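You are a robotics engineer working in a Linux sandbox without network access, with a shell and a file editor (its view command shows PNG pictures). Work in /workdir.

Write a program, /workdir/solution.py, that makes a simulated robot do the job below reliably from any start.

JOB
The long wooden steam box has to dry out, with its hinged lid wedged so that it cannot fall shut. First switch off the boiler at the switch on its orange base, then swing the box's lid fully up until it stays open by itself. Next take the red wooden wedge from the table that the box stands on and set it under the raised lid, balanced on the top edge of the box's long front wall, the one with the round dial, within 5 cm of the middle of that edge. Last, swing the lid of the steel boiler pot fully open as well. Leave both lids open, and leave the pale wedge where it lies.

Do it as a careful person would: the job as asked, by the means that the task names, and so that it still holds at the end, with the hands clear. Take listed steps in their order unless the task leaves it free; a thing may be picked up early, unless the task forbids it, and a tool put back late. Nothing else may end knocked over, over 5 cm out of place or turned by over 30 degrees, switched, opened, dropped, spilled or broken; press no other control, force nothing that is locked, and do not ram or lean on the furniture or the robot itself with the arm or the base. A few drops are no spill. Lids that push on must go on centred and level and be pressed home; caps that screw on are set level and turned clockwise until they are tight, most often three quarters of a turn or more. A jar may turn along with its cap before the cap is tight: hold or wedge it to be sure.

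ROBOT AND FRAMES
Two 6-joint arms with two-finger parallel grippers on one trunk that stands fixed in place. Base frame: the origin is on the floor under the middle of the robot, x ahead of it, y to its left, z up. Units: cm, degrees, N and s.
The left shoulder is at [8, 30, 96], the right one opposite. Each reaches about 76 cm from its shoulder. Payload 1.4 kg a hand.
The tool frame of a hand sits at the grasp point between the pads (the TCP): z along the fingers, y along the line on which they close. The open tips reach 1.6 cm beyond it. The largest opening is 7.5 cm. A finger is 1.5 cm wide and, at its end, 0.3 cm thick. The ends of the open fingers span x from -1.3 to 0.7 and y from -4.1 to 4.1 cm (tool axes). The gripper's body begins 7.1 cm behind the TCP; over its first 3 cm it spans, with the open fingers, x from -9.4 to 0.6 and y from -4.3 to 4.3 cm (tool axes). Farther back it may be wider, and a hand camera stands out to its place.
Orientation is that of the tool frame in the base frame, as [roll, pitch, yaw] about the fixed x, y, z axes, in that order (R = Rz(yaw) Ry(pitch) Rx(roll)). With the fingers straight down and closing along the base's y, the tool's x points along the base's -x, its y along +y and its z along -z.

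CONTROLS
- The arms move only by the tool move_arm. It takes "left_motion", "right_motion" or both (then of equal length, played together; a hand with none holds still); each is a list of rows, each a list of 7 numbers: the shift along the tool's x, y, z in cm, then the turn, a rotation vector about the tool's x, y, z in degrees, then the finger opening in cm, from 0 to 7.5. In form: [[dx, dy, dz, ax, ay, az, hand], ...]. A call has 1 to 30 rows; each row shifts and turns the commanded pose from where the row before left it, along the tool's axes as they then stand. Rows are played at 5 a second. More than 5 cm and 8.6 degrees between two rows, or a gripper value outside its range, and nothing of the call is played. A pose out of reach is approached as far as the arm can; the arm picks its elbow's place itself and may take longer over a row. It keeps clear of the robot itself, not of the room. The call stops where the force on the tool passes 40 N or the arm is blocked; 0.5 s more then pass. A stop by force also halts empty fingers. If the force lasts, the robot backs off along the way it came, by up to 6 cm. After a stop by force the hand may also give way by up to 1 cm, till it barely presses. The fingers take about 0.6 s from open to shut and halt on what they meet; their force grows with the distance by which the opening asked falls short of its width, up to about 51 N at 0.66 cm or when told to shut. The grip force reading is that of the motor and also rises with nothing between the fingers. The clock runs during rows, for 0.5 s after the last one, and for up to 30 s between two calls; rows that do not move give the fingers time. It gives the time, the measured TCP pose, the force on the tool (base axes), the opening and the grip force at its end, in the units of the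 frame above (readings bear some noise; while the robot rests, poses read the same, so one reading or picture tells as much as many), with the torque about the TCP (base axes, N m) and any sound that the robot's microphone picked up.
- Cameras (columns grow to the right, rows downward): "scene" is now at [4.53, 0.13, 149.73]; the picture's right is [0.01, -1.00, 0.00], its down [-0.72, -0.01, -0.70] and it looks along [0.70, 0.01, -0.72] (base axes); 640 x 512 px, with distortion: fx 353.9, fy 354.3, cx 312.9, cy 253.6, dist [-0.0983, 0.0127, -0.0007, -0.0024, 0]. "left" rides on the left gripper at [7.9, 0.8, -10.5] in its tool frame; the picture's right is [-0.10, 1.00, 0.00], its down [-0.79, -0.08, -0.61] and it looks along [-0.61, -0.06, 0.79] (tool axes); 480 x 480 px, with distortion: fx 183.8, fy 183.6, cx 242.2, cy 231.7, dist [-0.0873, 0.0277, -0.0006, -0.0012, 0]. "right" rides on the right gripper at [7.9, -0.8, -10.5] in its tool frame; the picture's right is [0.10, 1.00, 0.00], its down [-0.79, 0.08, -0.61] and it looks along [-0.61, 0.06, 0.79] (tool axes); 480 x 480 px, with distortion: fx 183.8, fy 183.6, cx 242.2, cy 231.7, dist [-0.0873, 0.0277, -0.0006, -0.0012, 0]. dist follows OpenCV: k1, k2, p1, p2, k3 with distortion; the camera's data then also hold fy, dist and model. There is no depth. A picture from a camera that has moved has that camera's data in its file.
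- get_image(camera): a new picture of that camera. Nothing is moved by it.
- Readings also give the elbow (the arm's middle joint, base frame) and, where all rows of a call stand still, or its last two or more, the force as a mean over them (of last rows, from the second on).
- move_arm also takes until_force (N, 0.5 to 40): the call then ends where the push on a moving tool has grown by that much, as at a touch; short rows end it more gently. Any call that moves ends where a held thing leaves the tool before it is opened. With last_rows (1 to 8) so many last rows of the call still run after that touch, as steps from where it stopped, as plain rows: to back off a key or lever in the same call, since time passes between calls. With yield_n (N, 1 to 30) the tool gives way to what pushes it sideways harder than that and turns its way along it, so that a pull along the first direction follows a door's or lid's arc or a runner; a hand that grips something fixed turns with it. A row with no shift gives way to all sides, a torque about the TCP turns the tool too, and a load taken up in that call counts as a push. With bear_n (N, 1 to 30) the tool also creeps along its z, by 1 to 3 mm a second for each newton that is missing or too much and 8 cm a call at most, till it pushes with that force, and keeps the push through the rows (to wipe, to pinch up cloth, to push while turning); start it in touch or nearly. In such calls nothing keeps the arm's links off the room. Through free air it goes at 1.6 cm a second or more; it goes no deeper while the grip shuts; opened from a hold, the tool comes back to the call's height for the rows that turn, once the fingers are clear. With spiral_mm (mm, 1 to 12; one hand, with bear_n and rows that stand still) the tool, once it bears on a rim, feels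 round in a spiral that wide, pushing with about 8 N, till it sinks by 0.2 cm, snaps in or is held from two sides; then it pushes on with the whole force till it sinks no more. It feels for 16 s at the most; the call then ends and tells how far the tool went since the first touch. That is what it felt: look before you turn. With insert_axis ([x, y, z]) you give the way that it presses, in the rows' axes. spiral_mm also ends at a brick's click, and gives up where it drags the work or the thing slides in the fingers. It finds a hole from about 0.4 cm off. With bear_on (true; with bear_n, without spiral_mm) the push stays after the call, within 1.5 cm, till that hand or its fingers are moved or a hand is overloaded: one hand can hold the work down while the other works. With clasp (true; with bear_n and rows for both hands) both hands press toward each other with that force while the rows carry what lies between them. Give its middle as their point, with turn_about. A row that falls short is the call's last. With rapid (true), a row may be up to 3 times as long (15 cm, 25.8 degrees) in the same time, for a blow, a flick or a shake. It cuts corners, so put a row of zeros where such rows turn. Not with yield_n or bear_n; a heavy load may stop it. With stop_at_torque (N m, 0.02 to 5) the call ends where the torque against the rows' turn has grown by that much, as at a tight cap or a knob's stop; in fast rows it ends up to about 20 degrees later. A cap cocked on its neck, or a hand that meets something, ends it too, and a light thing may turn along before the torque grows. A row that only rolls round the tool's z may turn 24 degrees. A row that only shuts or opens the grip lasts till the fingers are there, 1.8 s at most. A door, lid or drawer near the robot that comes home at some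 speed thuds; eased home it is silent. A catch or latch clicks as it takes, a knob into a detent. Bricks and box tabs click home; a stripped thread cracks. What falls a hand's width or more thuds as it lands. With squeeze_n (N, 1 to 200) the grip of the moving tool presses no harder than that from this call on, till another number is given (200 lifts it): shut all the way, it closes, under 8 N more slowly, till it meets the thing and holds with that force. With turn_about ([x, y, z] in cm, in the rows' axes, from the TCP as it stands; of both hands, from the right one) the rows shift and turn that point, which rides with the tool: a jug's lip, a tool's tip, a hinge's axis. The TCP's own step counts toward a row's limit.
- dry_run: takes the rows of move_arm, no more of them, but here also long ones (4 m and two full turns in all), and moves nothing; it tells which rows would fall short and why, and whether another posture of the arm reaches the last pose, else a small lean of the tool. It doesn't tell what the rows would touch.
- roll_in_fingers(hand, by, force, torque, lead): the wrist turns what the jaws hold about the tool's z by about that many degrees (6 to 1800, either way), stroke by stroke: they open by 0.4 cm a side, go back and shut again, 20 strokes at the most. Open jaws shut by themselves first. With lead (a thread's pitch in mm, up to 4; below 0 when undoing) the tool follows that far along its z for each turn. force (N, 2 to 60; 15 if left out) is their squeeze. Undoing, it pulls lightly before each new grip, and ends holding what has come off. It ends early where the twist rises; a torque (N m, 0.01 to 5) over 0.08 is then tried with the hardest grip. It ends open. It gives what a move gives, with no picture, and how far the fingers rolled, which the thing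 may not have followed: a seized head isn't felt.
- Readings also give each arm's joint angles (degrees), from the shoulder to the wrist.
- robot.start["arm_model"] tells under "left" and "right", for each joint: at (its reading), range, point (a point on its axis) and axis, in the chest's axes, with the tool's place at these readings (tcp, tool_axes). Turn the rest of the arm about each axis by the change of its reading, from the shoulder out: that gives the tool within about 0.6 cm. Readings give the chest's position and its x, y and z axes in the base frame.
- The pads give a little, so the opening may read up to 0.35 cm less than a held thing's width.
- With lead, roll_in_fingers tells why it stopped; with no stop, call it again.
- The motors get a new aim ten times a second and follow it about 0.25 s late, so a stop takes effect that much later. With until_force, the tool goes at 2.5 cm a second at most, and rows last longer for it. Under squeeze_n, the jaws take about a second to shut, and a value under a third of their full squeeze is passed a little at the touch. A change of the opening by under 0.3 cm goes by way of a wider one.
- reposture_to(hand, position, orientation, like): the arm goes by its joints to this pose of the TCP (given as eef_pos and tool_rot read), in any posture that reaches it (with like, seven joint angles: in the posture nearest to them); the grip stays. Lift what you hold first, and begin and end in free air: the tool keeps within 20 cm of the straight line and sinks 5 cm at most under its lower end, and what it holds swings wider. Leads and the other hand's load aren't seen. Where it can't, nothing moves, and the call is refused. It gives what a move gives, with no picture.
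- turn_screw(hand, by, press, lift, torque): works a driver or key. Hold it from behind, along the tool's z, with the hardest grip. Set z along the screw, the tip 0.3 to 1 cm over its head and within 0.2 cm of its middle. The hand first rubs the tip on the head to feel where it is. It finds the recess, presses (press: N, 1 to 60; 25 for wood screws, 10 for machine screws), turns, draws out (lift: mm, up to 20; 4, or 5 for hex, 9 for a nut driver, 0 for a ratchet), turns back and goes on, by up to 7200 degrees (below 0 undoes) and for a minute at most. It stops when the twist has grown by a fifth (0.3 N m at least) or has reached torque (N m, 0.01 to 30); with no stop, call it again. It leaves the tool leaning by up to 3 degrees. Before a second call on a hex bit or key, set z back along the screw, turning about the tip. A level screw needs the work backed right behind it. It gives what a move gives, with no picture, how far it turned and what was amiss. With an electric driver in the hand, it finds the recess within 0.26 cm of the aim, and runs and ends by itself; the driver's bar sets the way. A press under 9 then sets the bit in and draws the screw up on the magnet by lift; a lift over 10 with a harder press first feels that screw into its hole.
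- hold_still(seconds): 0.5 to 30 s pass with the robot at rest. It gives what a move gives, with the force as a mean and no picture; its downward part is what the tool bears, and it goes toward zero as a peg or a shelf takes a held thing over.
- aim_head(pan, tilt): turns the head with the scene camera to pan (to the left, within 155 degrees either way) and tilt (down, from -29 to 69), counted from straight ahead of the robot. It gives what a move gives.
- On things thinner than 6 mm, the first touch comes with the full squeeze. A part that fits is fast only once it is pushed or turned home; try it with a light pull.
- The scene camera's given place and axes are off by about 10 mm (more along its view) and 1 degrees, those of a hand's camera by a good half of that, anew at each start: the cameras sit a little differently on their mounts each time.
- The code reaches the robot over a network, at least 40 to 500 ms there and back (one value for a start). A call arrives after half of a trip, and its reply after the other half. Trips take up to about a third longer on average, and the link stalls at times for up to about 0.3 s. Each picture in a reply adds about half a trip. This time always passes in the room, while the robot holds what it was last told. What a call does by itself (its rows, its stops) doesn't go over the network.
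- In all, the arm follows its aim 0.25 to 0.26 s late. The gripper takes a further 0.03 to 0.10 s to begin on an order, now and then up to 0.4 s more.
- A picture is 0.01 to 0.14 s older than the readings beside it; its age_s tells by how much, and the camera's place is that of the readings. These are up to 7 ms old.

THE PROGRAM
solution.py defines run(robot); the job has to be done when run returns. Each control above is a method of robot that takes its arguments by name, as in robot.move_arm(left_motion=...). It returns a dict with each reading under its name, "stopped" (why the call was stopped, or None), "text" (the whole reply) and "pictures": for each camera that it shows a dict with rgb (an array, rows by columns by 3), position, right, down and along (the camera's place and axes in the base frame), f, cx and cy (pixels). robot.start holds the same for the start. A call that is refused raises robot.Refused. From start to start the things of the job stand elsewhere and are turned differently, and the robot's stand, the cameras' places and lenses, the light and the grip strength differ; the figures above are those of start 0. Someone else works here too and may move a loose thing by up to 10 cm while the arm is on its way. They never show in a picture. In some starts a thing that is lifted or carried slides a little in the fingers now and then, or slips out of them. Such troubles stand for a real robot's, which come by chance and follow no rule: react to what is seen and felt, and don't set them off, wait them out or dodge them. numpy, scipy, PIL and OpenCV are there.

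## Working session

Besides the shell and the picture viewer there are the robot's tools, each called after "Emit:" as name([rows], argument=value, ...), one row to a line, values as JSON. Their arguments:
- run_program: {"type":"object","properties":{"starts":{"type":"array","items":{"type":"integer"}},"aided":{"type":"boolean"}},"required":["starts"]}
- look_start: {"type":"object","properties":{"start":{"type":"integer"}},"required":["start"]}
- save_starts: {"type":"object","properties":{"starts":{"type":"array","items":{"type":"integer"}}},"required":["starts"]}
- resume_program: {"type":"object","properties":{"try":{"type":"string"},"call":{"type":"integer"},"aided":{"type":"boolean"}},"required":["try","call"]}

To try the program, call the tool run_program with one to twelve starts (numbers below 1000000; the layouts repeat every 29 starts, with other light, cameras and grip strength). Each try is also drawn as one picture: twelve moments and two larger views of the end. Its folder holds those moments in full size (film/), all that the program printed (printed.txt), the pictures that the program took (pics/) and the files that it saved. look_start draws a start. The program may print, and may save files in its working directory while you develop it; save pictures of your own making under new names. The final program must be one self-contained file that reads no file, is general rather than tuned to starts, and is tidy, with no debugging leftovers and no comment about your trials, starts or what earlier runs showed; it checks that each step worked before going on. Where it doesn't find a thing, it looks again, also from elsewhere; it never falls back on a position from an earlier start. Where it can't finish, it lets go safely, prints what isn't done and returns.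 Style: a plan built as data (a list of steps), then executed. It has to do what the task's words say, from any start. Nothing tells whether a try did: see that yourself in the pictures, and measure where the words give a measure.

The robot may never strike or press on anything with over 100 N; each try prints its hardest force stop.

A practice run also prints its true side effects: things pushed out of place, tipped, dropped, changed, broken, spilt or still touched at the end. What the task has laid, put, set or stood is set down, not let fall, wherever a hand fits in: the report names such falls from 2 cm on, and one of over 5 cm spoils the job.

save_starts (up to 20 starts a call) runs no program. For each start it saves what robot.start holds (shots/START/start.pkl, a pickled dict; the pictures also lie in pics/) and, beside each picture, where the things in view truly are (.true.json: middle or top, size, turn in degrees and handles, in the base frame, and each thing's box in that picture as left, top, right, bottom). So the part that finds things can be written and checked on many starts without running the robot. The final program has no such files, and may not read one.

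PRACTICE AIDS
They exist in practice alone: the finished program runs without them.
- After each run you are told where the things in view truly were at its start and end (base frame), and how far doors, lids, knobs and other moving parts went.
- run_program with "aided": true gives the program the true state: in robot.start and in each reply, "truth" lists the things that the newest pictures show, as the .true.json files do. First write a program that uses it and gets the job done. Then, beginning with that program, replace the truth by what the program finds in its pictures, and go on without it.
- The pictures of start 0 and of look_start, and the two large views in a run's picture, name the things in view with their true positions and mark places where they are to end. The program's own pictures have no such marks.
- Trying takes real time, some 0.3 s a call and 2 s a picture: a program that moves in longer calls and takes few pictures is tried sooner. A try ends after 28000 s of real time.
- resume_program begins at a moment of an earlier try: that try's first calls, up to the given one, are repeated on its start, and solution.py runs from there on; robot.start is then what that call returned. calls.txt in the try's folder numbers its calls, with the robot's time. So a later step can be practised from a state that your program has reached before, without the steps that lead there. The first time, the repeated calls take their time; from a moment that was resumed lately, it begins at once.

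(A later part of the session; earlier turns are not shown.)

View /tmp/m0.png

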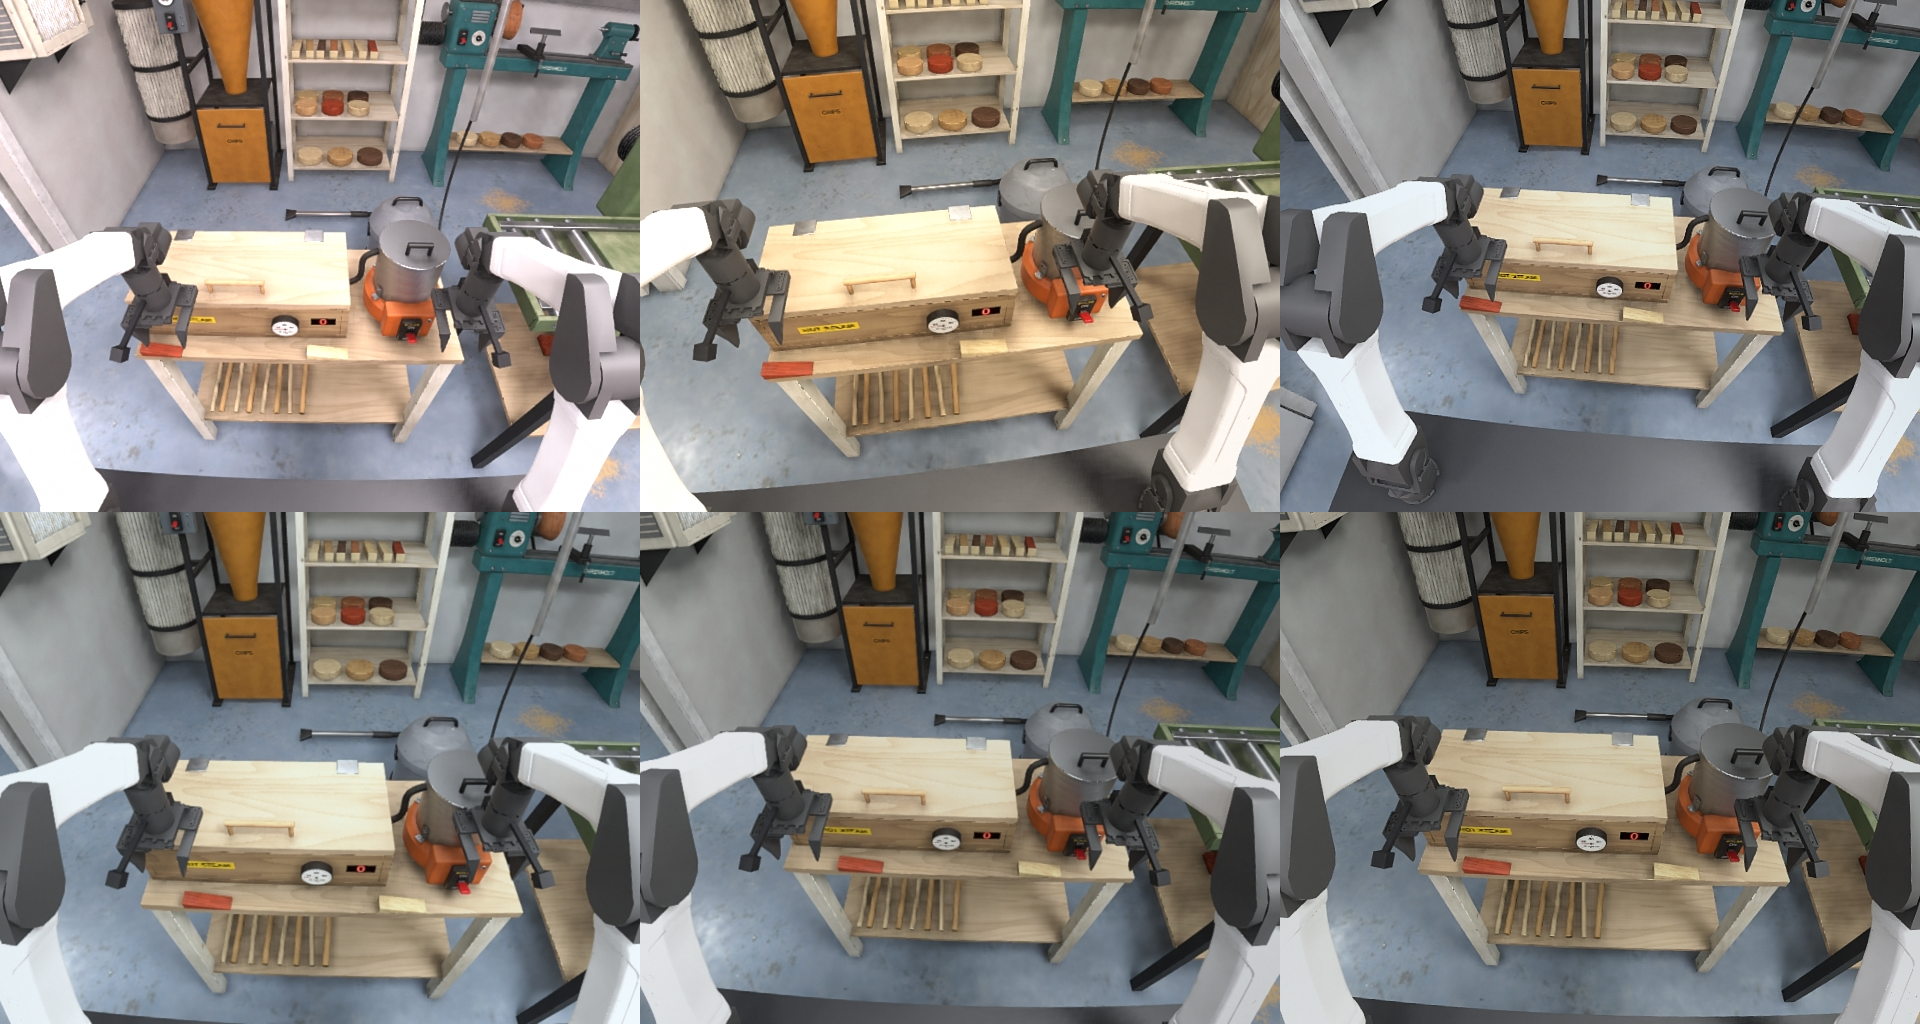

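View /tmp/m3.png

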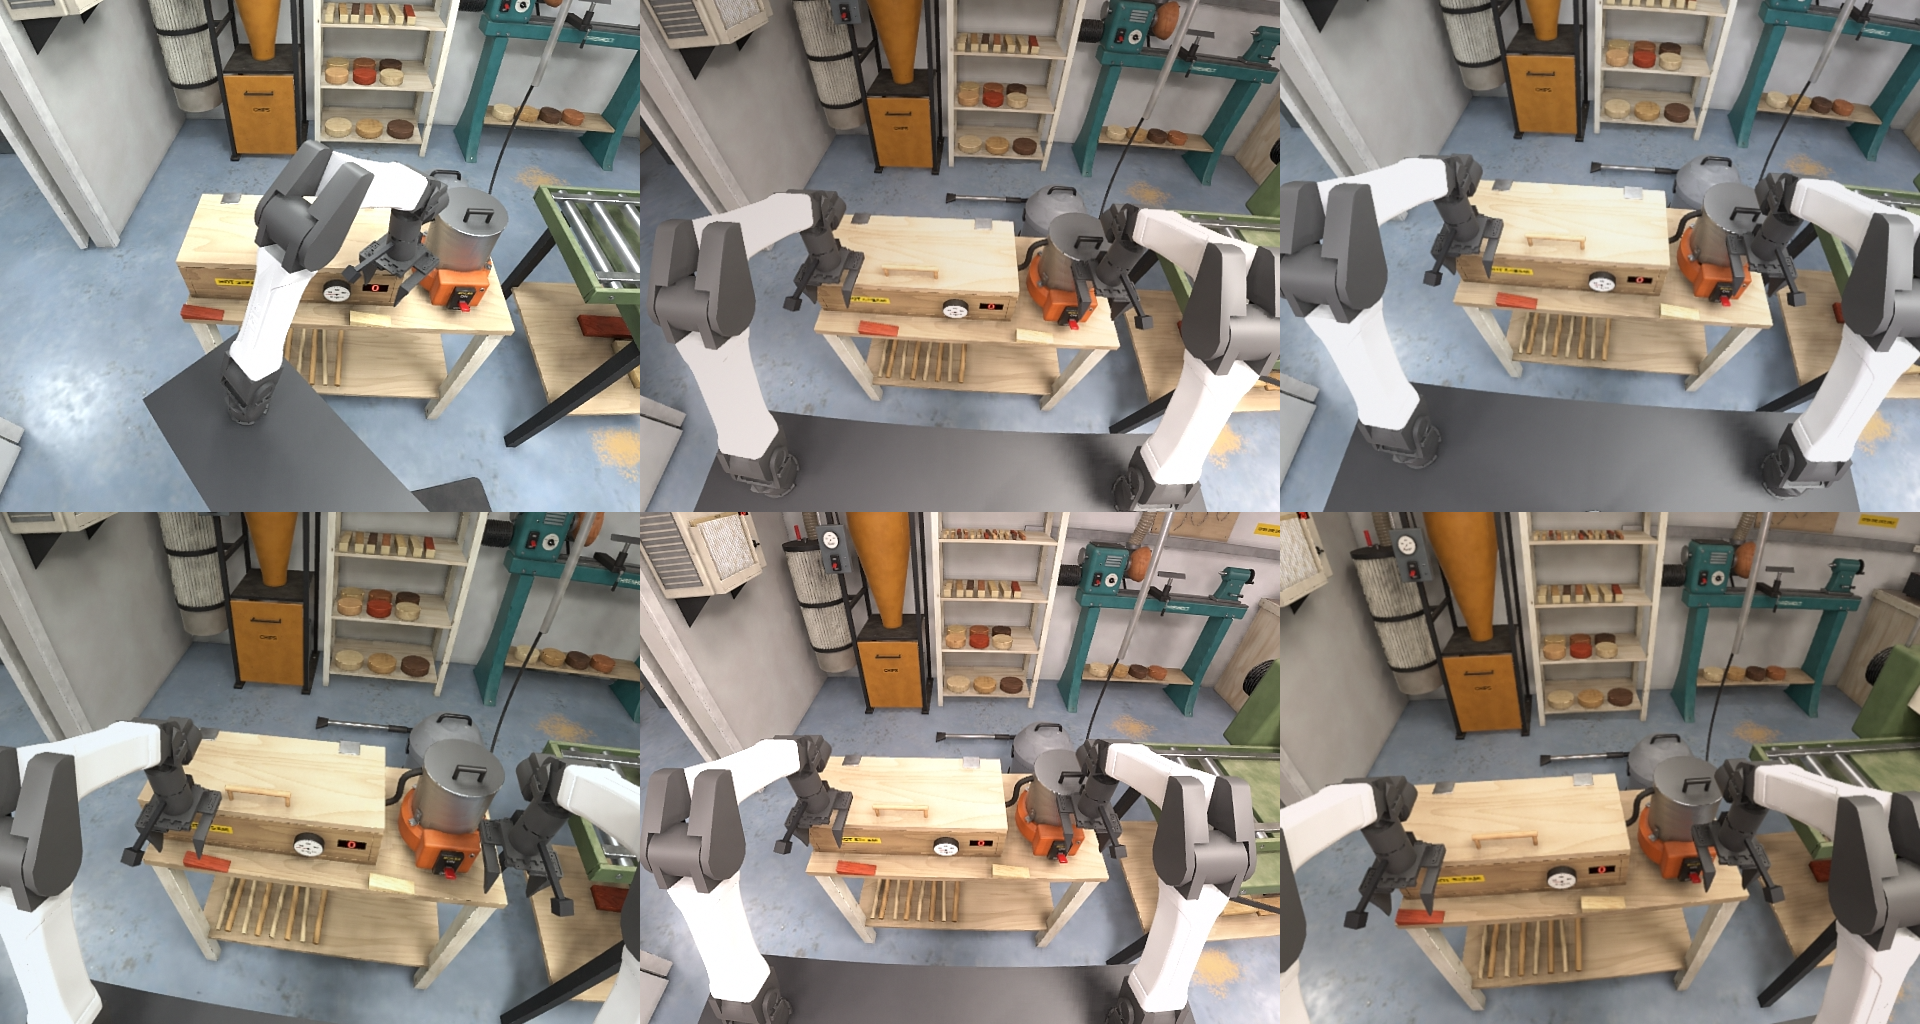

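View /tmp/m4.png

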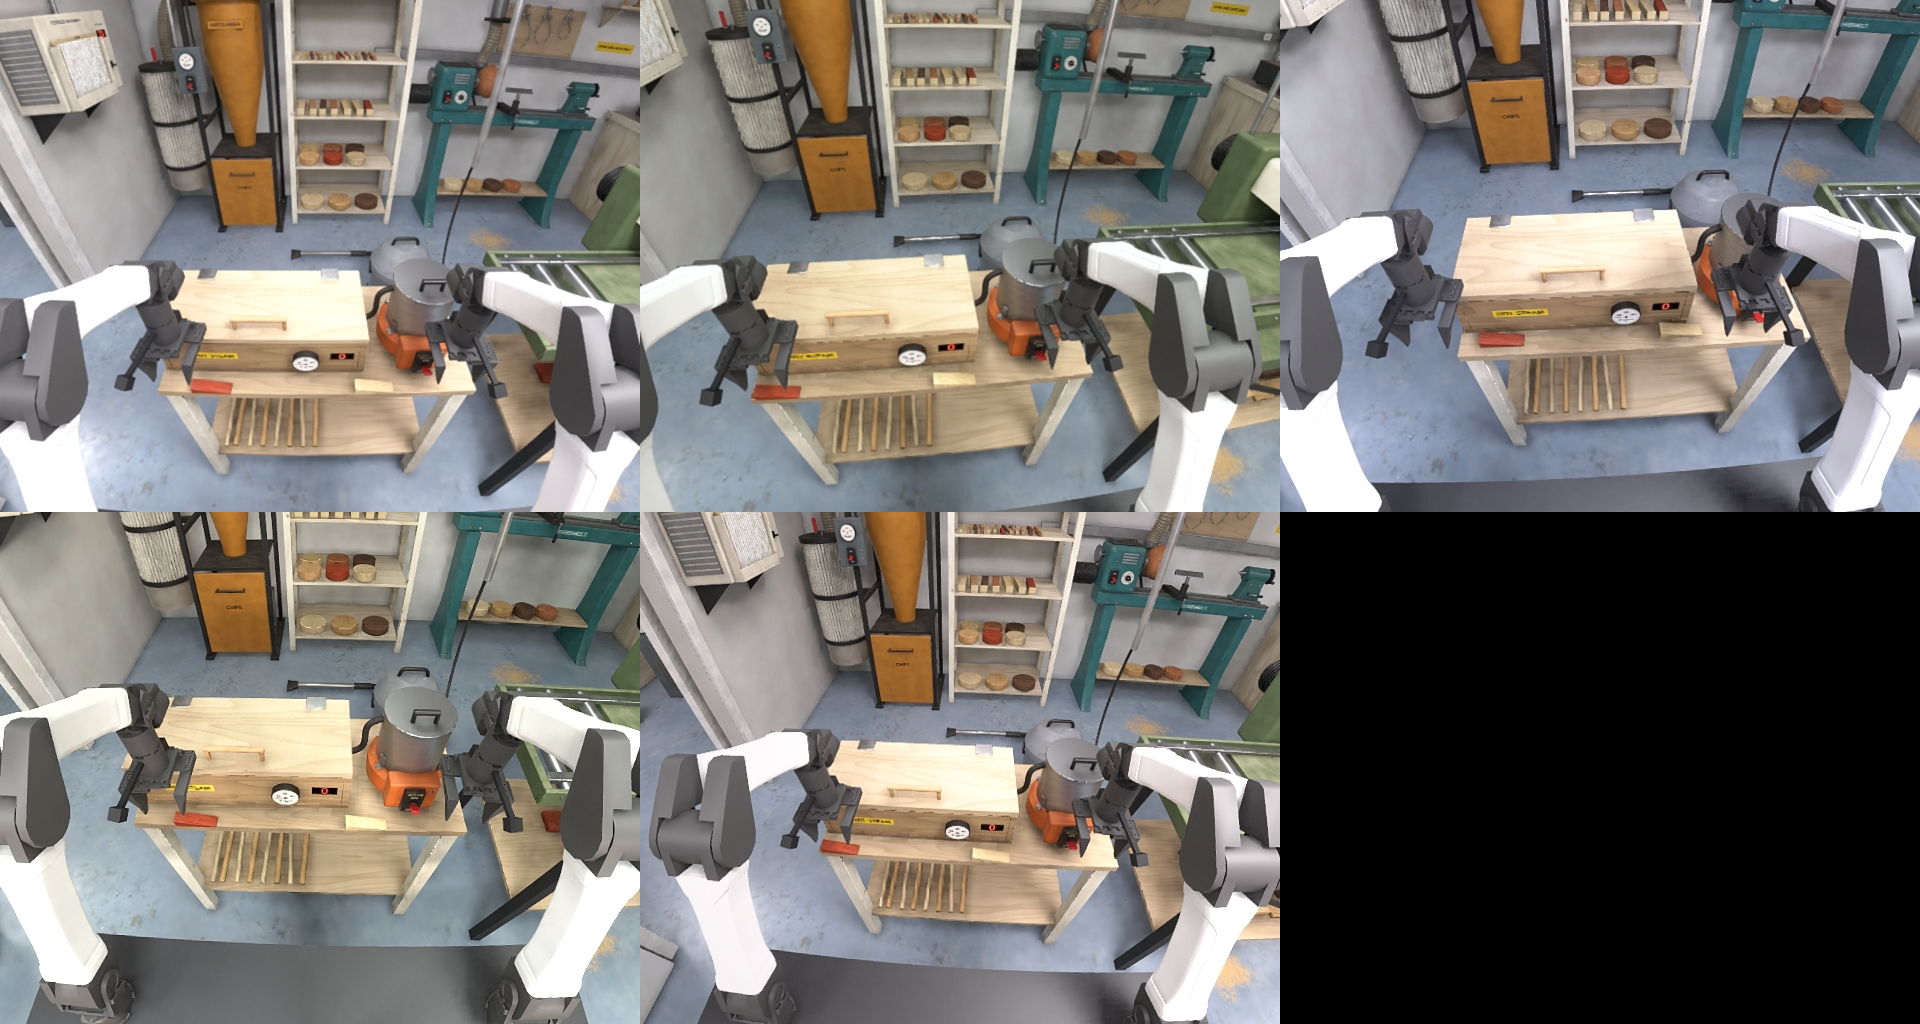

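```bash
cd /workdir; cat > /tmp/a.py <<'E'
import pickle,numpy as np,cv2
from PIL import Image
def P(s,c): return pickle.load(open(f'shots/{s}/start.pkl','rb'))['pictures'][c]['rgb']
a=cv2.resize(P(18,'scene')[160:340,320:520],None,fx=4,fy=4,interpolation=cv2.INTER_CUBIC)
b=cv2.resize(P(3,'right'),None,fx=1.5,fy=1.5,interpolation=cv2.INTER_CUBIC)
Image.fromarray(np.hstack([a,b])).save('/tmp/v.png')
E
python3 /tmp/a.py
```

```text
(no output)
```

View /tmp/v.png

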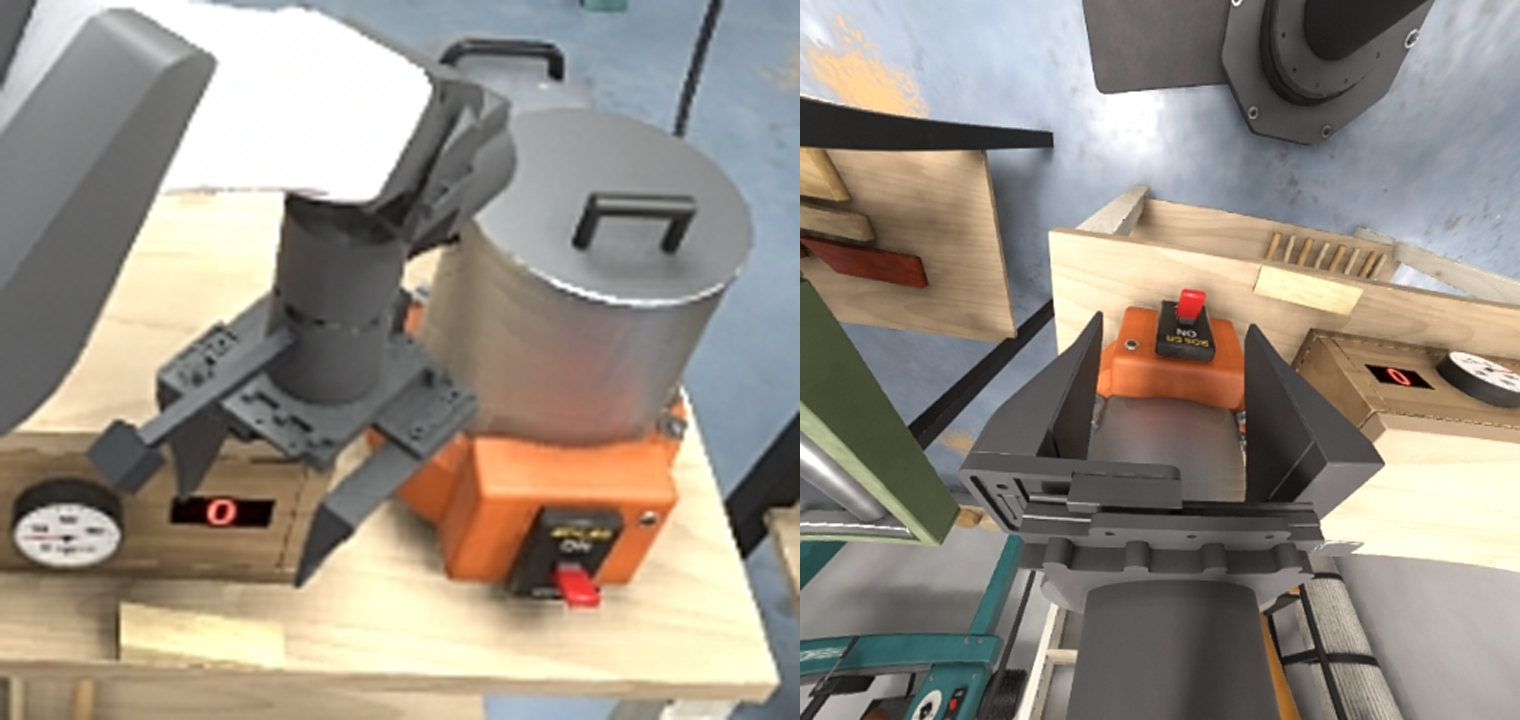

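```bash
mkdir -p /workdir/dev && cd /workdir/dev && cat > base.py <<'E'
import math
import numpy as np
import cv2
from scipy.spatial.transform import Rotation, Slerp


def rot(axis, deg):
    return Rotation.from_rotvec(np.radians(deg) * np.asarray(axis, float)).as_matrix()

X, Y, Z = np.eye(3)

def pose(R=np.eye(3), p=(0, 0, 0)):
    T = np.eye(4); T[:3, :3] = R; T[:3, 3] = p
    return T

def inv(T):
    return pose(T[:3, :3].T, -T[:3, :3].T @ T[:3, 3])

def apply(T, p):
    return np.asarray(p, float) @ T[:3, :3].T + T[:3, 3]

DOWN = np.diag([-1., 1., -1.])

def attitude(heading=0, lean=0, roll=0):
    """fingers down, leaned forward by lean towards heading, rolled about fingers"""
    return rot(Z, heading) @ rot(Y, -lean) @ DOWN @ rot(Z, roll)

def rotvec(R):
    return np.degrees(Rotation.from_matrix(R).as_rotvec())

class Kin:
    USED = [0, 1, 3, 4, 5, 6]
    def __init__(self, start, side):
        m = start['arm_model'][side]
        chest = pose(np.array(start['chest axes']).T, start['chest position'])
        u = self.USED
        self.at = np.array(m['at'])[u]
        self.lo, self.hi = np.array(m['range'])[u].T
        self.points = apply(chest, np.array(m['point'])[u])
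        ax = np.array(m['axis'])[u] @ chest[:3, :3].T
        self.axes = ax / np.linalg.norm(ax, axis=1)[:, None]
        self.tool = chest @ pose(Rotation.from_matrix(np.array(m['tool_axes']).T).as_matrix(), m['tcp'])
    def chain(self, q):
        T = np.eye(4); P = []; A = []
        for p, a, d in zip(self.points, self.axes, np.radians(q - self.at)):
            P.append(apply(T, p)); A.append(T[:3, :3] @ a)
            R = cv2.Rodrigues(a * d)[0]
            T = T @ pose(R, p - R @ p)
        return T @ self.tool, np.array(P), np.array(A)
    def solve(self, goal, q):
        q = np.array(q, float)
        for _ in range(60):
            T, P, A = self.chain(q)
            e = np.r_[goal[:3, 3] - T[:3, 3], 20 * cv2.Rodrigues(goal[:3, :3] @ T[:3, :3].T)[0].ravel()]
            if np.linalg.norm(e) < .02: break
            J = np.vstack([np.cross(A, T[:3, 3] - P).T, 20 * A.T])
            d = np.degrees(np.linalg.solve(J.T @ J + 1.0 * np.eye(6), J.T @ e))
            q = np.clip(q + d * min(1, 20 / np.abs(d).max()), self.lo, self.hi)
        return q, np.linalg.norm(e)

def read_pose(r, side):
    return pose(Rotation.from_euler('xyz', r[side + '_tool_rot'], degrees=True).as_matrix(), r[side + '_eef_pos'])

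def cam_pose(p):
    return pose(Rotation.from_matrix(np.array([p['right'], p['down'], p['along']]).T).as_matrix(), p['position'])

def KD(p):
    return np.array([[p['f'], 0, p['cx']], [0, p.get('fy', p['f']), p['cy']], [0, 0, 1.]]), np.array(p.get('dist', np.zeros(5)), float)

def project(p, pts, T=None):
    T = cam_pose(p) if T is None else T
    K, D = KD(p)
    c = apply(inv(T), np.atleast_2d(pts))
    return cv2.projectPoints(c, np.zeros(3), np.zeros(3), K, D)[0][:, 0]

def rays(p, px, T=None):
    T = cam_pose(p) if T is None else T
    K, D = KD(p)
    n = cv2.undistortPointsIter(np.array(px, float).reshape(-1, 1, 2), K, D, None, None, (3, 30, 1e-6))[:, 0]
    d = np.c_[n, np.ones(len(n))] @ T[:3, :3].T
    return T[:3, 3], d / np.linalg.norm(d, axis=1)[:, None]

def hit(p, px, axis, val, T=None):
    o, d = rays(p, px, T)
    return o + d * ((val - o[axis]) / d[:, axis])[:, None]

class Arm:
    def __init__(self, robot, side):
        self.robot, self.side = robot, side
        self.last = robot.start
        self.cmd = read_pose(robot.start, side)
        self.grip = float(np.clip(robot.start[side + '_gripper_width'], 0, 7.5))
    def rows(self, goals, step, turn):
        T = self.cmd; out = []
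        for G in goals:
            rv = rotvec(T[:3, :3].T @ G[:3, :3])
            n = max(1, math.ceil(max(np.linalg.norm(G[:3, 3] - T[:3, 3]) / step, np.linalg.norm(rv) / turn)))
            A = T
            for i in range(1, n + 1):
                N = pose(A[:3, :3] @ rot(rv, i / n), A[:3, 3] + (G[:3, 3] - A[:3, 3]) * i / n)
                D = inv(T) @ N
                out.append(([*map(float, D[:3, 3]), *map(float, rotvec(D[:3, :3])), self.grip], N)); T = N
        return out
    def go(self, goals, grip=None, step=3.5, turn=8, hold=0, **kw):
        if grip is not None: self.grip = grip
        if isinstance(goals, np.ndarray): goals = [goals]
        rows = self.rows(list(goals) + [goals[-1]] * hold, step, turn)
        for i in range(0, len(rows), 30):
            ch = rows[i:i + 30]
            r = self.last = self.robot.move_arm(**{self.side + '_motion': [c[0] for c in ch]}, **kw)
            self.cmd = ch[-1][1]
            if r['stopped']:
                print('STOP', r['stopped'])
                self.cmd = read_pose(r, self.side); break
        M = read_pose(r, self.side); s = self.side
        print(s, 't', r['time_s'], 'goal', goals[-1][:3, 3].round(1), 'err', (M[:3, 3] - goals[-1][:3, 3]).round(2), rotvec(M[:3, :3] @ goals[-1][:3, :3].T).round(1), 'F', r[s + '_ft_force'], 'w', r[s + '_gripper_width'], 'q', r[s + '_joint angles'])
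        return r
E
cat > /tmp/a.py <<'E'
import sys,pickle; sys.path.insert(0,'/workdir/dev')
from base import *
np.set_printoptions(suppress=True,precision=1,linewidth=200)
d=pickle.load(open('/workdir/shots/0/start.pkl','rb'))
L=Kin(d,'left');R=Kin(d,'right')
print(L.chain(L.at)[0].round(3),read_pose(d,'left').round(3))
for lean in (0,15,30,45,60):
  for x in (37,42,47):
    print('switch',lean,x,*R.solve(pose(attitude(0,lean),(x,-28,79)),R.at))
for th in (0,20,40,50,60,70,80,90):
    a=np.radians(th+9.6); p=(75.3-21.6*np.cos(a),18,86.9+21.6*np.sin(a))
    print('lid',th,np.array(p),[ (lean,round(L.solve(pose(attitude(0,lean,ro),p),L.at)[1],1)) for ro in (0,) for lean in (0,15,30,45,60,75,90)].__repr__().replace('np.float64',''))
E
python3 /tmp/a.py
```

```text
[[-1.  -0.  -0.  39.5]
 [-0.   1.  -0.  30.1]
 [ 0.  -0.  -1.  89. ]
 [ 0.   0.   0.   1. ]] [[-1.  -0.  -0.  39.5]
 [ 0.   1.  -0.  30.1]
 [ 0.  -0.  -1.  89. ]
 [ 0.   0.   0.   1. ]]
switch 0 37 [  3.2  31.  110.9  38.   90.    3.2] 0.00047004993202399607
switch 0 42 [ 2.8 39.9 95.4 44.6 90.   2.8] 0.000417597827860058
switch 0 47 [ 2.5 50.  76.9 53.  90.   2.5] 0.0019112850011171153
switch 15 37 [  3.7  19.7 128.   17.3  90.9   3.6] 0.01740964738244402
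switch 15 42 [  3.2  28.2 114.6  22.1  90.8   3.1] 0.005380017773653169
switch 15 47 [ 2.8 37.  99.7 28.3 90.7  2.7] 0.0016816642005669815
switch 30 37 [  4.3  11.6 144.1  -5.6  92.1   3.7] 0.00021100512566906183
switch 30 42 [  3.6  20.  132.   -1.9  91.8   3.1] 0.01309967487214039
switch 30 47 [  3.1  28.1 118.8   3.1  91.6   2.7] 0.004249621737839667
switch 45 37 [  5.1  10.  158.9 -33.8  93.6   3.6] 0.003252040954662165
switch 45 42 [  4.2  17.5 147.2 -29.7  92.9   2.9] 0.0007111211264144558
switch 45 47 [  3.5  24.7 135.  -24.6  92.5   2.5] 0.00010733615078336986
switch 60 37 [  6.   24.3 170.3 -74.5  95.2   3. ] 0.0030662481161398527
switch 60 42 [  4.8  25.9 158.9 -64.7  94.1   2.4] 8.615674274393114e-05
switch 60 47 [  3.9  29.6 147.1 -56.7  93.4   2. ] 0.003825697382651763
lid 0 [54.  18.  90.5] [(0, (3.2)), (15, (0.0)), (30, (0.0)), (45, (0.0)), (60, (0.0)), (75, (0.0)), (90, (0.0))]
lid 20 [56.5 18.  97.6] [(0, (6.2)), (15, (2.1)), (30, (0.0)), (45, (0.0)), (60, (0.0)), (75, (0.0)), (90, (0.0))]
lid 40 [ 61.3  18.  103.3] [(0, (10.9)), (15, (7.1)), (30, (3.3)), (45, (0.0)), (60, (0.0)), (75, (0.0)), (90, (0.0))]
lid 50 [ 64.4  18.  105.5] [(0, (13.6)), (15, (9.5)), (30, (5.9)), (45, (1.3)), (60, (0.0)), (75, (0.0)), (90, (0.0))]
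lid 60 [ 67.8  18.  107.1] [(0, (16.1)), (15, (11.9)), (30, (8.3)), (45, (4.1)), (60, (0.0)), (75, (0.0)), (90, (0.0))]
lid 70 [ 71.4  18.  108.1] [(0, (18.4)), (15, (14.2)), (30, (10.5)), (45, (6.8)), (60, (2.0)), (75, (0.0)), (90, (0.0))]
lid 80 [ 75.1  18.  108.5] [(0, (20.5)), (15, (16.4)), (30, (12.6)), (45, (9.4)), (60, (4.7)), (75, (0.1)), (90, (0.0))]
lid 90 [ 78.9  18.  108.2] [(0, (22.5)), (15, (18.4)), (30, (14.7)), (45, (11.8)), (60, (7.2)), (75, (3.0)), (90, (0.0))]
```

```bash
cd /workdir/dev && cat > ex1.py <<'E'

import pickle
np.set_printoptions(suppress=True, precision=2, linewidth=200)
def run(robot):
    log = []
    def shot(name, *cams):
        for c in cams:
            r = robot.get_image(camera=c); log.append((name, c, dict(r)))
    L, R = Arm(robot, 'left'), Arm(robot, 'right')
    r = L.go(pose(attitude(0, 30), (42, 20, 95)))
    print(r['text']); print(list(r.keys()), list(r['pictures'].keys()))
    shot('a', 'left'); print(log[-1][2]['text']); print(list(log[-1][2].keys()))
    L.go(pose(attitude(0, 45), (46, 18, 92))); shot('b', 'left')
    L.go(pose(attitude(0, 45), (45, 18, 84))); shot('c', 'left')
    L.go(pose(attitude(0, 45), (45, 18, 84)), grip=0); shot('c0', 'left')
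    L.go(pose(attitude(-45, 45), (45, 12, 83)), grip=7.5); shot('d', 'left', 'scene')
    L.go(pose(attitude(-45, 45), (46, 42, 83))); shot('e', 'left')
    L.go(pose(attitude(-80, 30), (44, 48, 86))); shot('f', 'left')
    L.go(pose(attitude(0, 0), (36, 38, 84))); shot('g', 'left')
    R.go(pose(attitude(0, 30), (42, -23, 90))); shot('h', 'right')
    R.go(pose(attitude(0, 40), (42, -23, 81))); shot('i', 'right')
    R.go(pose(attitude(50, 40), (43, -28, 81))); shot('j', 'right')
    R.go(pose(attitude(0, 40), (42, -23, 90)))
    R.go(pose(attitude(0, 45), (47, -23, 101))); shot('k', 'right')
    R.go(pose(attitude(0, 45), (54, -23, 102))); shot('l', 'right')
    R.go(pose(attitude(45, 45), (54, -28, 102))); shot('m', 'right')
    # look at the other gripper from its side
    R.go(pose(attitude(0, 30), (40, -25, 98)))
    L.go(pose(attitude(0, 30), (40, 30, 98)))
    L.go(pose(attitude(0, 30), (40, 8, 98)))
    R.go(pose(attitude(85, 55), (38, -6, 103))); shot('n', 'right', 'scene')
    L.go(pose(attitude(0, 30), (40, 8, 98)), grip=0); shot('o', 'right')
    L.go(pose(attitude(80, 0), (36, 12, 98)), grip=7.5); shot('p', 'right')
    L.go(pose(attitude(80, 0), (36, 12, 98)), grip=3); shot('q', 'right')
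    R.go(pose(attitude(0, 0), (25, -45, 95)))
    L.go(pose(attitude(0, 0), (25, 50, 95))); shot('r', 'scene')
    pickle.dump(log, open('log.pkl', 'wb'))
E
cat base.py ex1.py > ../solution.py
```

```text
(no output)
```

Emit:
run_program(starts=[0], aided=true)

```text
start 0: the program ran to its end; ended at 51 s after 45 calls; force stops 0; side effects: none; picture: runs/003_start0/film.png
truly, at the start (base frame, cm): steam boiler switch middle [47.9, -23.0, 77.9], turned to 50.0 degrees (shut 0.0, open 50.0); steam box lid middle [62.9, 18.0, 86.0], turned to -0.0 degrees (shut 0.0, open 105.0); padauk wedge middle [46.2, 37.8, 73.5], turned 0.0 degrees; boiler lid middle [62.7, -23.0, 94.7], turned to -0.0 degrees (shut 0.0, open 110.0); pine wedge middle [46.5, -3.2, 73.5], turned 0.0 degrees
truly, at the end (base frame, cm): steam boiler switch middle [47.9, -23.0, 77.9], turned to 50.0 degrees (shut 0.0, open 50.0); steam box lid middle [62.9, 18.0, 86.0], turned to -0.0 degrees (shut 0.0, open 105.0); padauk wedge middle [46.2, 37.8, 73.5], turned 0.0 degrees; boiler lid middle [62.7, -23.0, 94.7], turned to -0.0 degrees (shut 0.0, open 110.0)
truly, parts that move: steam boiler switch turns from 0 (shut) to 50 (open) degrees: 50 at the start, 50 to 50 on the way, 50 at the end; steam box lid turns from 0 (shut) to 105 (open) degrees: -0 at the start, -0 to -0 on the way, -0 at the end; boiler lid turns from 0 (shut) to 110 (open) degrees: -0 at the start, -0 to -0 on the way, -0 at the end
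9, 43.3, 0.0, 72.3, 75.9, 61.7, -113.5]
left t 16.2 goal [36. 38. 84.] err [ 0.07  0.11 -0.31] [-0.1  0.1  0. ] F [6.2, 1.9, -1.7] w 7.47 q [-13.3, 25.4, 0.0, 107.1, 47.6, 89.9, -13.3]
right t 17.9 goal [ 42. -23.  90.] err [-0.02  0.04 -0.08] [ 0.2  0.4 -0. ] F [6.0, 0.2, 0.6] w 7.53 q [12.4, 7.1, 0.0, 117.9, 26.0, 96.0, 10.9]
right t 19.4 goal [ 42. -23.  81.] err [0.22 0.08 0.53] [ 0.4 -0.1 -0.1] F [-0.1, -1.2, 2.8] w 7.53 q [13.6, 13.7, 0.0, 138.4, -11.4, 98.5, 10.8]
right t 21.8 goal [ 43. -28.  81.] err [-0.01  0.    0.17] [-0.  -0.2 -0.4] F [-4.9, 1.6, 0.3] w 7.53 q [-6.3, 19.8, 0.0, 127.6, 7.1, 57.9, -48.4]
right t 24.1 goal [ 42. -23.  90.] err [-0.03 -0.12 -0.35] [-0.2  0.7  0.4] F [-1.3, -1.1, -2.4] w 7.53 q [13.4, 1.1, 0.0, 129.3, 11.0, 98.4, 10.0]
right t 25.6 goal [ 47. -23. 101.] err [-0.07  0.14  0.25] [ 0.2 -0.3 -0.1] F [0.1, -0.3, 1.0] w 7.53 q [12.4, 1.2, 0.0, 104.9, 29.2, 98.7, 9.0]
right t 27.2 goal [ 54. -23. 102.] err [-0.16  0.14  0.25] [-0.1 -0.4 -0.3] F [-6.8, -1.2, -4.2] w 7.53 q [10.4, 16.1, 0.0, 85.5, 33.5, 97.6, 7.5]
right t 29.3 goal [ 54. -28. 102.] err [-0.15  0.09  0.22] [-0.  -0.3 -0.4] F [-5.3, 1.8, -2.0] w 7.53 q [-5.5, 24.1, 0.0, 72.4, 50.6, 57.2, -40.2]
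right t 31.4 goal [ 40. -25.  98.] err [0.23 0.01 0.  ] [ 0.1 -0.1 -0.1] F [5.7, 0.4, 2.7] w 7.53 q [9.5, -1.7, 0.0, 108.6, 43.3, 94.7, 8.4]
left t 33.1 goal [40. 30. 98.] err [-0.45  0.1  -0.63] [-0.2  1.5 -0.3] F [1.9, 0.6, -1.1] w 7.47 q [-0.3, -2.7, 0.0, 110.5, 43.7, 89.6, -0.5]
left t 35.2 goal [40.  8. 98.] err [0.   0.14 0.  ] [-0.3 -0.  -0.2] F [-4.0, 5.0, -2.8] w 7.47 q [36.4, 13.8, 0.0, 90.8, 50.3, 106.9, 32.5]
right t 38.0 goal [ 38.  -6. 103.] err [-0.11 -0.2  -0.06] [-0.  -0.1 -0.5] F [-6.2, -0.7, -3.0] w 7.53 q [22.5, 4.4, 0.0, 99.6, 42.1, 43.7, -47.2]
left t 39.8 goal [40.  8. 98.] err [0.03 0.12 0.05] [-0.2 -0.1  0.1] F [-4.0, 3.1, -2.3] w 0.03 q [36.5, 13.9, 0.0, 90.5, 50.5, 107.2, 32.7]
left t 42.9 goal [36. 12. 98.] err [ 0.25 -0.18 -0.31] [ 0.4  0.  -0.7] F [3.4, -1.5, 1.2] w 7.49 q [24.2, 15.1, 0.0, 88.1, 77.0, 90.4, 103.5]
left t 44.5 goal [36. 12. 98.] err [ 0.08 -0.16 -0.37] [ 0.3  0.4 -0.6] F [3.6, -2.5, 1.3] w 3.05 q [24.2, 15.0, 0.0, 88.5, 77.0, 90.1, 103.5]
right t 48.0 goal [ 25. -45.  95.] err [-0.32  0.38 -0.08] [0.4 0.4 0.5] F [-0.3, 1.1, -2.6] w 7.53 q [-32.3, 1.2, 0.0, 110.5, 68.9, 89.9, -32.9]
left t 51.1 goal [25. 50. 95.] err [-0.08 -0.16 -0.01] [0.2 0.3 0.2] F [-4.7, -4.7, -2.2] w 3.05 q [-40.2, 7.9, 0.0, 103.1, 69.1, 90.3, -40.0]
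```

```bash
cd /workdir/runs/003_start0; ls . pics film | head -80 | tr '\n' ' '; head -c 4500 printed.txt; head -5 calls.txt
```

```text
.: calls.txt film film.png log.pkl pics printed.txt solution.py  film: 00_0s.png 01_6s.png 02_9s.png 03_16s.png 04_22s.png 05_27s.png 06_38s.png 07_38s.png 08_44s.png 09_51s.png 10_51s.png 11_51s.png  pics: 000_left.json 000_left.png 000_right.json 000_right.png 000_scene.json 000_scene.png 002_left.json 002_left.png 004_left.json 004_left.png 006_left.json 006_left.png 009_left.json 009_left.png 011_left.json 011_left.png 012_scene.json 012_scene.png 014_left.json 014_left.png 016_left.json 016_left.png 019_left.json 019_left.png 021_right.json 021_right.png 023_right.json 023_right.png 026_right.json 026_right.png 029_right.json 029_right.png 032_right.json 032_right.png 034_right.json 034_right.png 040_right.json 040_right.png 042_scene.json 042_scene.png 044_right.json 044_right.png 046_right.json 046_right.png 049_right.json 049_right.png 053_scene.json 053_scene.png left t 1.5 goal [42. 20. 95.] err [ 0.11  0.04 -0.13] [-0.3  0.4 -0.5] F [4.6, -0.3, -0.2] w 7.49 q [17.2, 6.1, 0.0, 107.4, 37.8, 97.9, 14.8]
time_s: 1.5
left_eef_pos: [42.11, 20.04, 94.87]
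left_tool_rot: [-179.6, 29.6, 179.7]
left_ft_force: [4.6, -0.3, -0.2]
left_moment: [-0.04, -0.02, -0.11]
left_gripper_width: 7.49
left_gripper_force: 0.2
left_joint angles: [17.2, 6.1, 0.0, 107.4, 37.8, 97.9, 14.8]
left_elbow: [10.81, 28.75, 122.41]
right_eef_pos: [39.64, -30.03, 88.41]
right_tool_rot: [179.6, -0.2, 180.0]
right_ft_force: [0.7, -0.5, 0.1]
right_moment: [-0.01, -0.01, 0.0]
right_gripper_width: 7.53
right_gripper_force: 0.1
right_joint angles: [-0.2, 26.8, 0.0, 93.3, 60.1, 89.6, -0.2]
right_elbow: [20.01, -29.63, 119.74]
left joints allow a turn about the tool's z of: [140.0, -100.0]
chest position: [0.02, 0.01, 96.0]
chest axes: [[1.0, 0.0, 0.0], [0.0, 1.0, 0.0], [0.0, 0.0, 1.0]]
head pan, tilt: [0.8, 45.7]
['stopped', 'text', 'time_s', 'left_eef_pos', 'left_tool_rot', 'left_ft_force', 'left_moment', 'left_gripper_width', 'left_gripper_force', 'left_joint angles', 'left_elbow', 'right_eef_pos', 'right_tool_rot', 'right_ft_force', 'right_moment', 'right_gripper_width', 'right_gripper_force', 'right_joint angles', 'right_elbow', "left joints allow a turn about the tool's z of", 'chest position', 'chest axes', 'head pan, tilt', 'truth', 'pictures'] []
taken
['stopped', 'text', 'taken', 'truth', 'pictures']
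left t 2.8 goal [46. 18. 92.] err [0.22 0.15 0.46] [-0.8 -0.4 -0.1] F [-1.2, 0.9, 1.2] w 7.49 q [20.3, 6.8, 0.0, 119.4, 10.1, 103.7, 15.1]
left t 4.3 goal [45. 18. 84.] err [ 0.4  -0.16  0.34] [-0.4 -0.4 -0.4] F [0.4, 1.4, 3.8] w 7.49 q [21.3, 15.7, 0.0, 130.2, -9.4, 104.5, 15.3]
left t 6.0 goal [45. 18. 84.] err [ 0.36 -0.12  0.25] [-0.3 -0.4 -0.2] F [-0.4, 0.2, 1.8] w 0.02 q [21.5, 15.7, 0.0, 130.4, -9.6, 104.9, 15.5]
left t 8.2 goal [45. 12. 83.] err [-0.08 -0.06  0.18] [ 0.  -0.5  0.4] F [-5.7, 0.6, 0.5] w 7.47 q [20.2, 20.7, 0.0, 126.1, -9.5, 73.1, -18.0]
left t 11.1 goal [46. 42. 83.] err [-0.07  0.02 -0.07] [ 0.5 -0.   0.5] F [-5.6, -5.6, 0.9] w 7.47 q [-28.0, 29.8, 0.0, 107.6, 25.7, 48.0, -66.2]
left t 13.0 goal [44. 48. 86.] err [ 0.03 -0.28  0.24] [-0.3 -0.2  0.3] F [-7.7, -5.8, -0.9] w 7.47 q [-30.9, 43.3, 0.0, 72.3, 75.9, 61.7, -113.5]
left t 16.2 goal [36. 38. 84.] err [ 0.07  0.11 -0.31] [-0.1  0.1  0. ] F [6.2, 1.9, -1.7] w 7.47 q [-13.3, 25.4, 0.0, 107.1, 47.6, 89.9, -13.3]
right t 17.9 goal [ 42. -23.  90.] err [-0.02  0.04 -0.08] [ 0.2  0.4 -0. ] F [6.0, 0.2, 0.6] w 7.53 q [12.4, 7.1, 0.0, 117.9, 26.0, 96.0, 10.9]
right t 19.4 goal [ 42. -23.  81.] err [0.22 0.08 0.53] [ 0.4 -0.1 -0.1] F [-0.1, -1.2, 2.8] w 7.53 q [13.6, 13.7, 0.0, 138.4, -11.4, 98.5, 10.8]
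right t 21.8 goal [ 43. -28.  81.] err [-0.01  0.    0.17] [-0.  -0.2 -0.4] F [-4.9, 1.6, 0.3] w 7.53 q [-6.3, 19.8, 0.0, 127.6, 7.1, 57.9, -48.4]
right t 24.1 goal [ 42. -23.  90.] err [-0.03 -0.12 -0.35] [-0.2  0.7  0.4] F [-1.3, -1.1, -2.4] w 7.53 q [13.4, 1.1, 0.0, 129.3, 11.0, 98.4, 10.0]
right t 25.6 goal [ 47. -23. 101.] err [-0.07  0.14  0.25] [ 0.2 -0.3 -0.1] F [0.1, -0.3, 1.0] w 7.53 q [12.4, 1.2, 0.0, 104.9, 29.2, 98.7, 9.0]
right t 27.2 goal [ 54. -23. 102.] err [-0.16  0.14  0.25] [-0.1 -0.4 -0.3] F [-6.8, -1.2, -4.2] w 7.53 q [10.4, 16.1, 0.0, 85.5, 33.5, 97.6, 7.5]
right t 29.3 goal [ 54. -28. 102.] err [-0.15  0.09  0.22] [-0.  -0.3 -0.4] F [-5.3, 1.8, -2.0] w 7.53 q [-5.5, 24.1, 0.0, 72.4, 50.6, 57.2, -40.2]
right t 31.4 goal [ 40. -25.  98.] err [0.23 0.01 0.  ] [ 0.1 -0.1 -0.1] F [5.7, 0.4, 2.7] w 7.53 q [9.5, -1.7, 0.0, 108.6, 43.3, 94.7, 8.4]
left t 33.1 goal [40. 30. 98.] err [-0.45  0.1  -0.63] [-0.2  1.5 -0.3] F [1.9, 0.6, -1.1] w 7.47 q [-0.3, -2.7, 0.0, 110.5, 43.7, 89.6, -0.5]
left t 35.2 goal [40.  8. 98.] err [0.   0.14 0.  ] [-0.3 -0.  -0.2] F [-4.0, 5.0, -2.8] w 7.47 q [36.4, 13.8, 0.0, 90.8, 50.3, 106.9, 32.5]
right t 38.0 goal [ 38.  -6. 103.] err [-0.11 -0.2  -0.06] [-0.  -0.1 -0.5] F [-6.2, -0.7, -3.0] w 7.53 q [22.5, 4.4, 0.0, 99.6, 42.1, 43.7, -47.2]
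left t 39.8 goal [40.  8. 98.] err [0.03 0.12 0.05] [-0.2 -0.1  0.1] F [-4.0, 3.1, -2.3] w 0.03 q [36.5, 13.9, 0.0, 90.5, 50.5, 107.2, 32.7]
left t 42.9 goal [36. 12. 98.] err [ 0.25 -0.18 -0.31] [ 0.4  0.  -0.7] F [3.4, -1.5, 1.2] w 7.49 q [24.2, 15.1, 0.0, 88.1, 77.0, 90.4, 103.5]
left t 44.5 goal [36. 12. 98.] err [ 0.08 -0.16 -0.37] [ 0.3  0.4 -0.6] F [3.6, -2.5, 1.3] w 3.05 q [24.2, 15.0, 0.0, 88.5, 77.0, 90.1, 103.5]
right t 48.0 goal [ 25. -45.  95.] err [1 1.5 s move_arm
2 1.6 s get_image
3 2.8 s move_arm
4 2.9 s get_image
5 4.3 s move_arm
```

View /workdir/runs/003_start0/film.png

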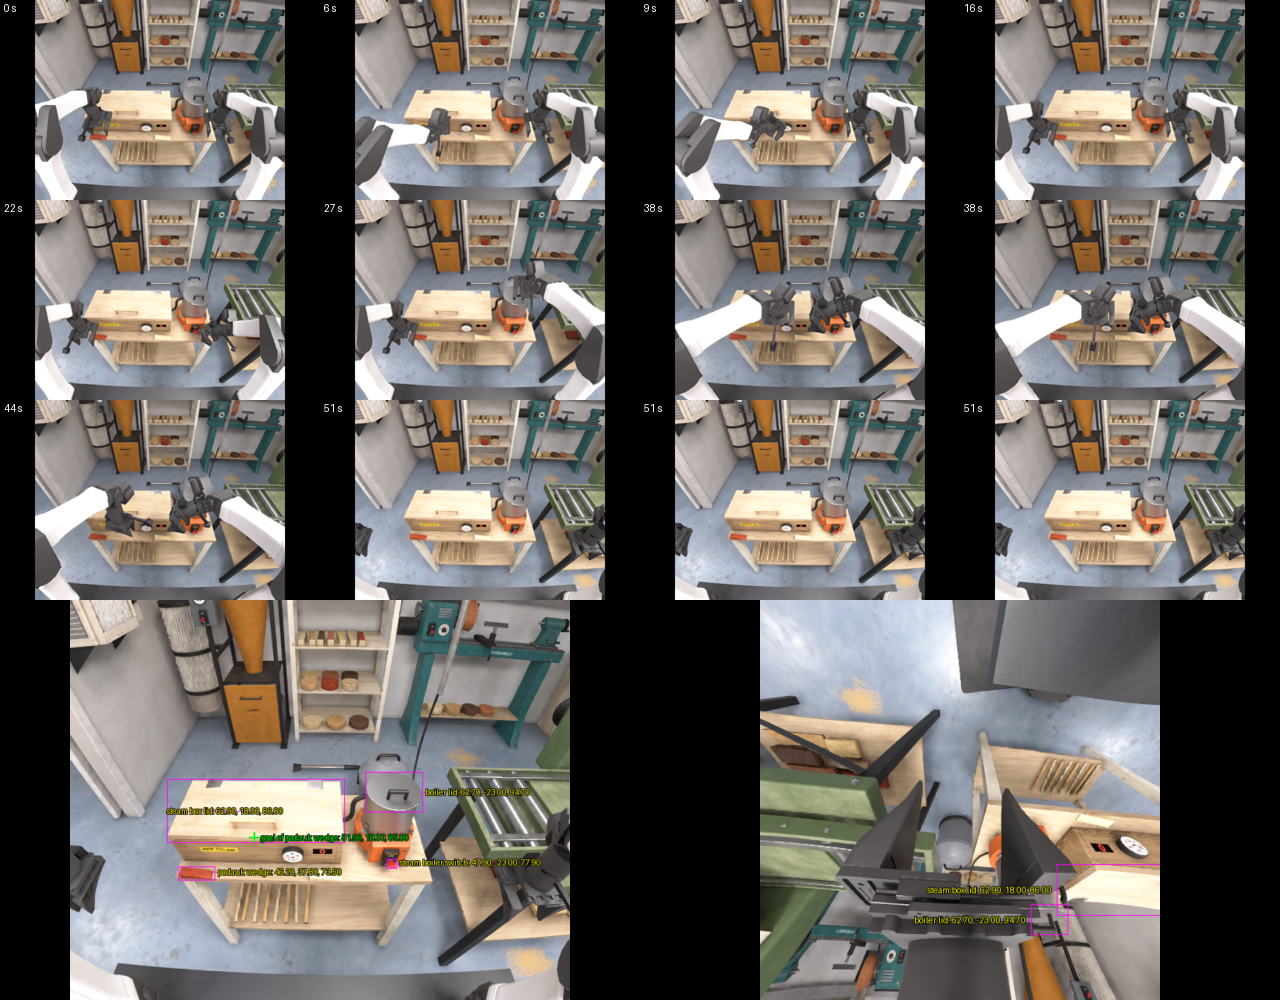

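```bash
cd /workdir/dev && cat > mont.py <<'E'
import sys,pickle,numpy as np,cv2
from PIL import Image
def montage(ims,cols,out='/tmp/v.png',scale=1):
    h=max(i.shape[0] for i in ims);w=max(i.shape[1] for i in ims)
    rows=-(-len(ims)//cols); M=np.zeros((rows*h,cols*w,3),np.uint8)
    for k,i in enumerate(ims): M[k//cols*h:k//cols*h+i.shape[0],k%cols*w:k%cols*w+i.shape[1]]=i
    if scale!=1: M=cv2.resize(M,None,fx=scale,fy=scale,interpolation=cv2.INTER_CUBIC if scale>1 else cv2.INTER_AREA)
    Image.fromarray(M).save(out)
def lab(im,t):
    im=np.ascontiguousarray(im).copy(); cv2.putText(im,t,(4,16),0,.55,(0,0,0),3); cv2.putText(im,t,(4,16),0,.55,(0,255,0),1); return im
if __name__=='__main__':
    log=pickle.load(open(sys.argv[1]+'/log.pkl','rb'))
    names=sys.argv[2].split(',')
    ims=[]
    for n,c,r in log:
        key=n+('S' if c=='scene' else '')
        if key in names or names==['all']:
            im=r['pictures'][c]['rgb']
            ims.append(lab(im[16:496,80:560] if c=='scene' else im[::-1,::-1],key))
    montage(ims,int(sys.argv[3]),scale=float(sys.argv[4]) if len(sys.argv)>4 else 1)
E
python3 mont.py ../runs/003_start0 a,b,c,c0,d,e,f,g,h,i,j,k 4; cp /tmp/v.png /tmp/v1.png;  python3 mont.py ../runs/003_start0 l,m,n,o,p,q 3
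```

```text
(no output)
```

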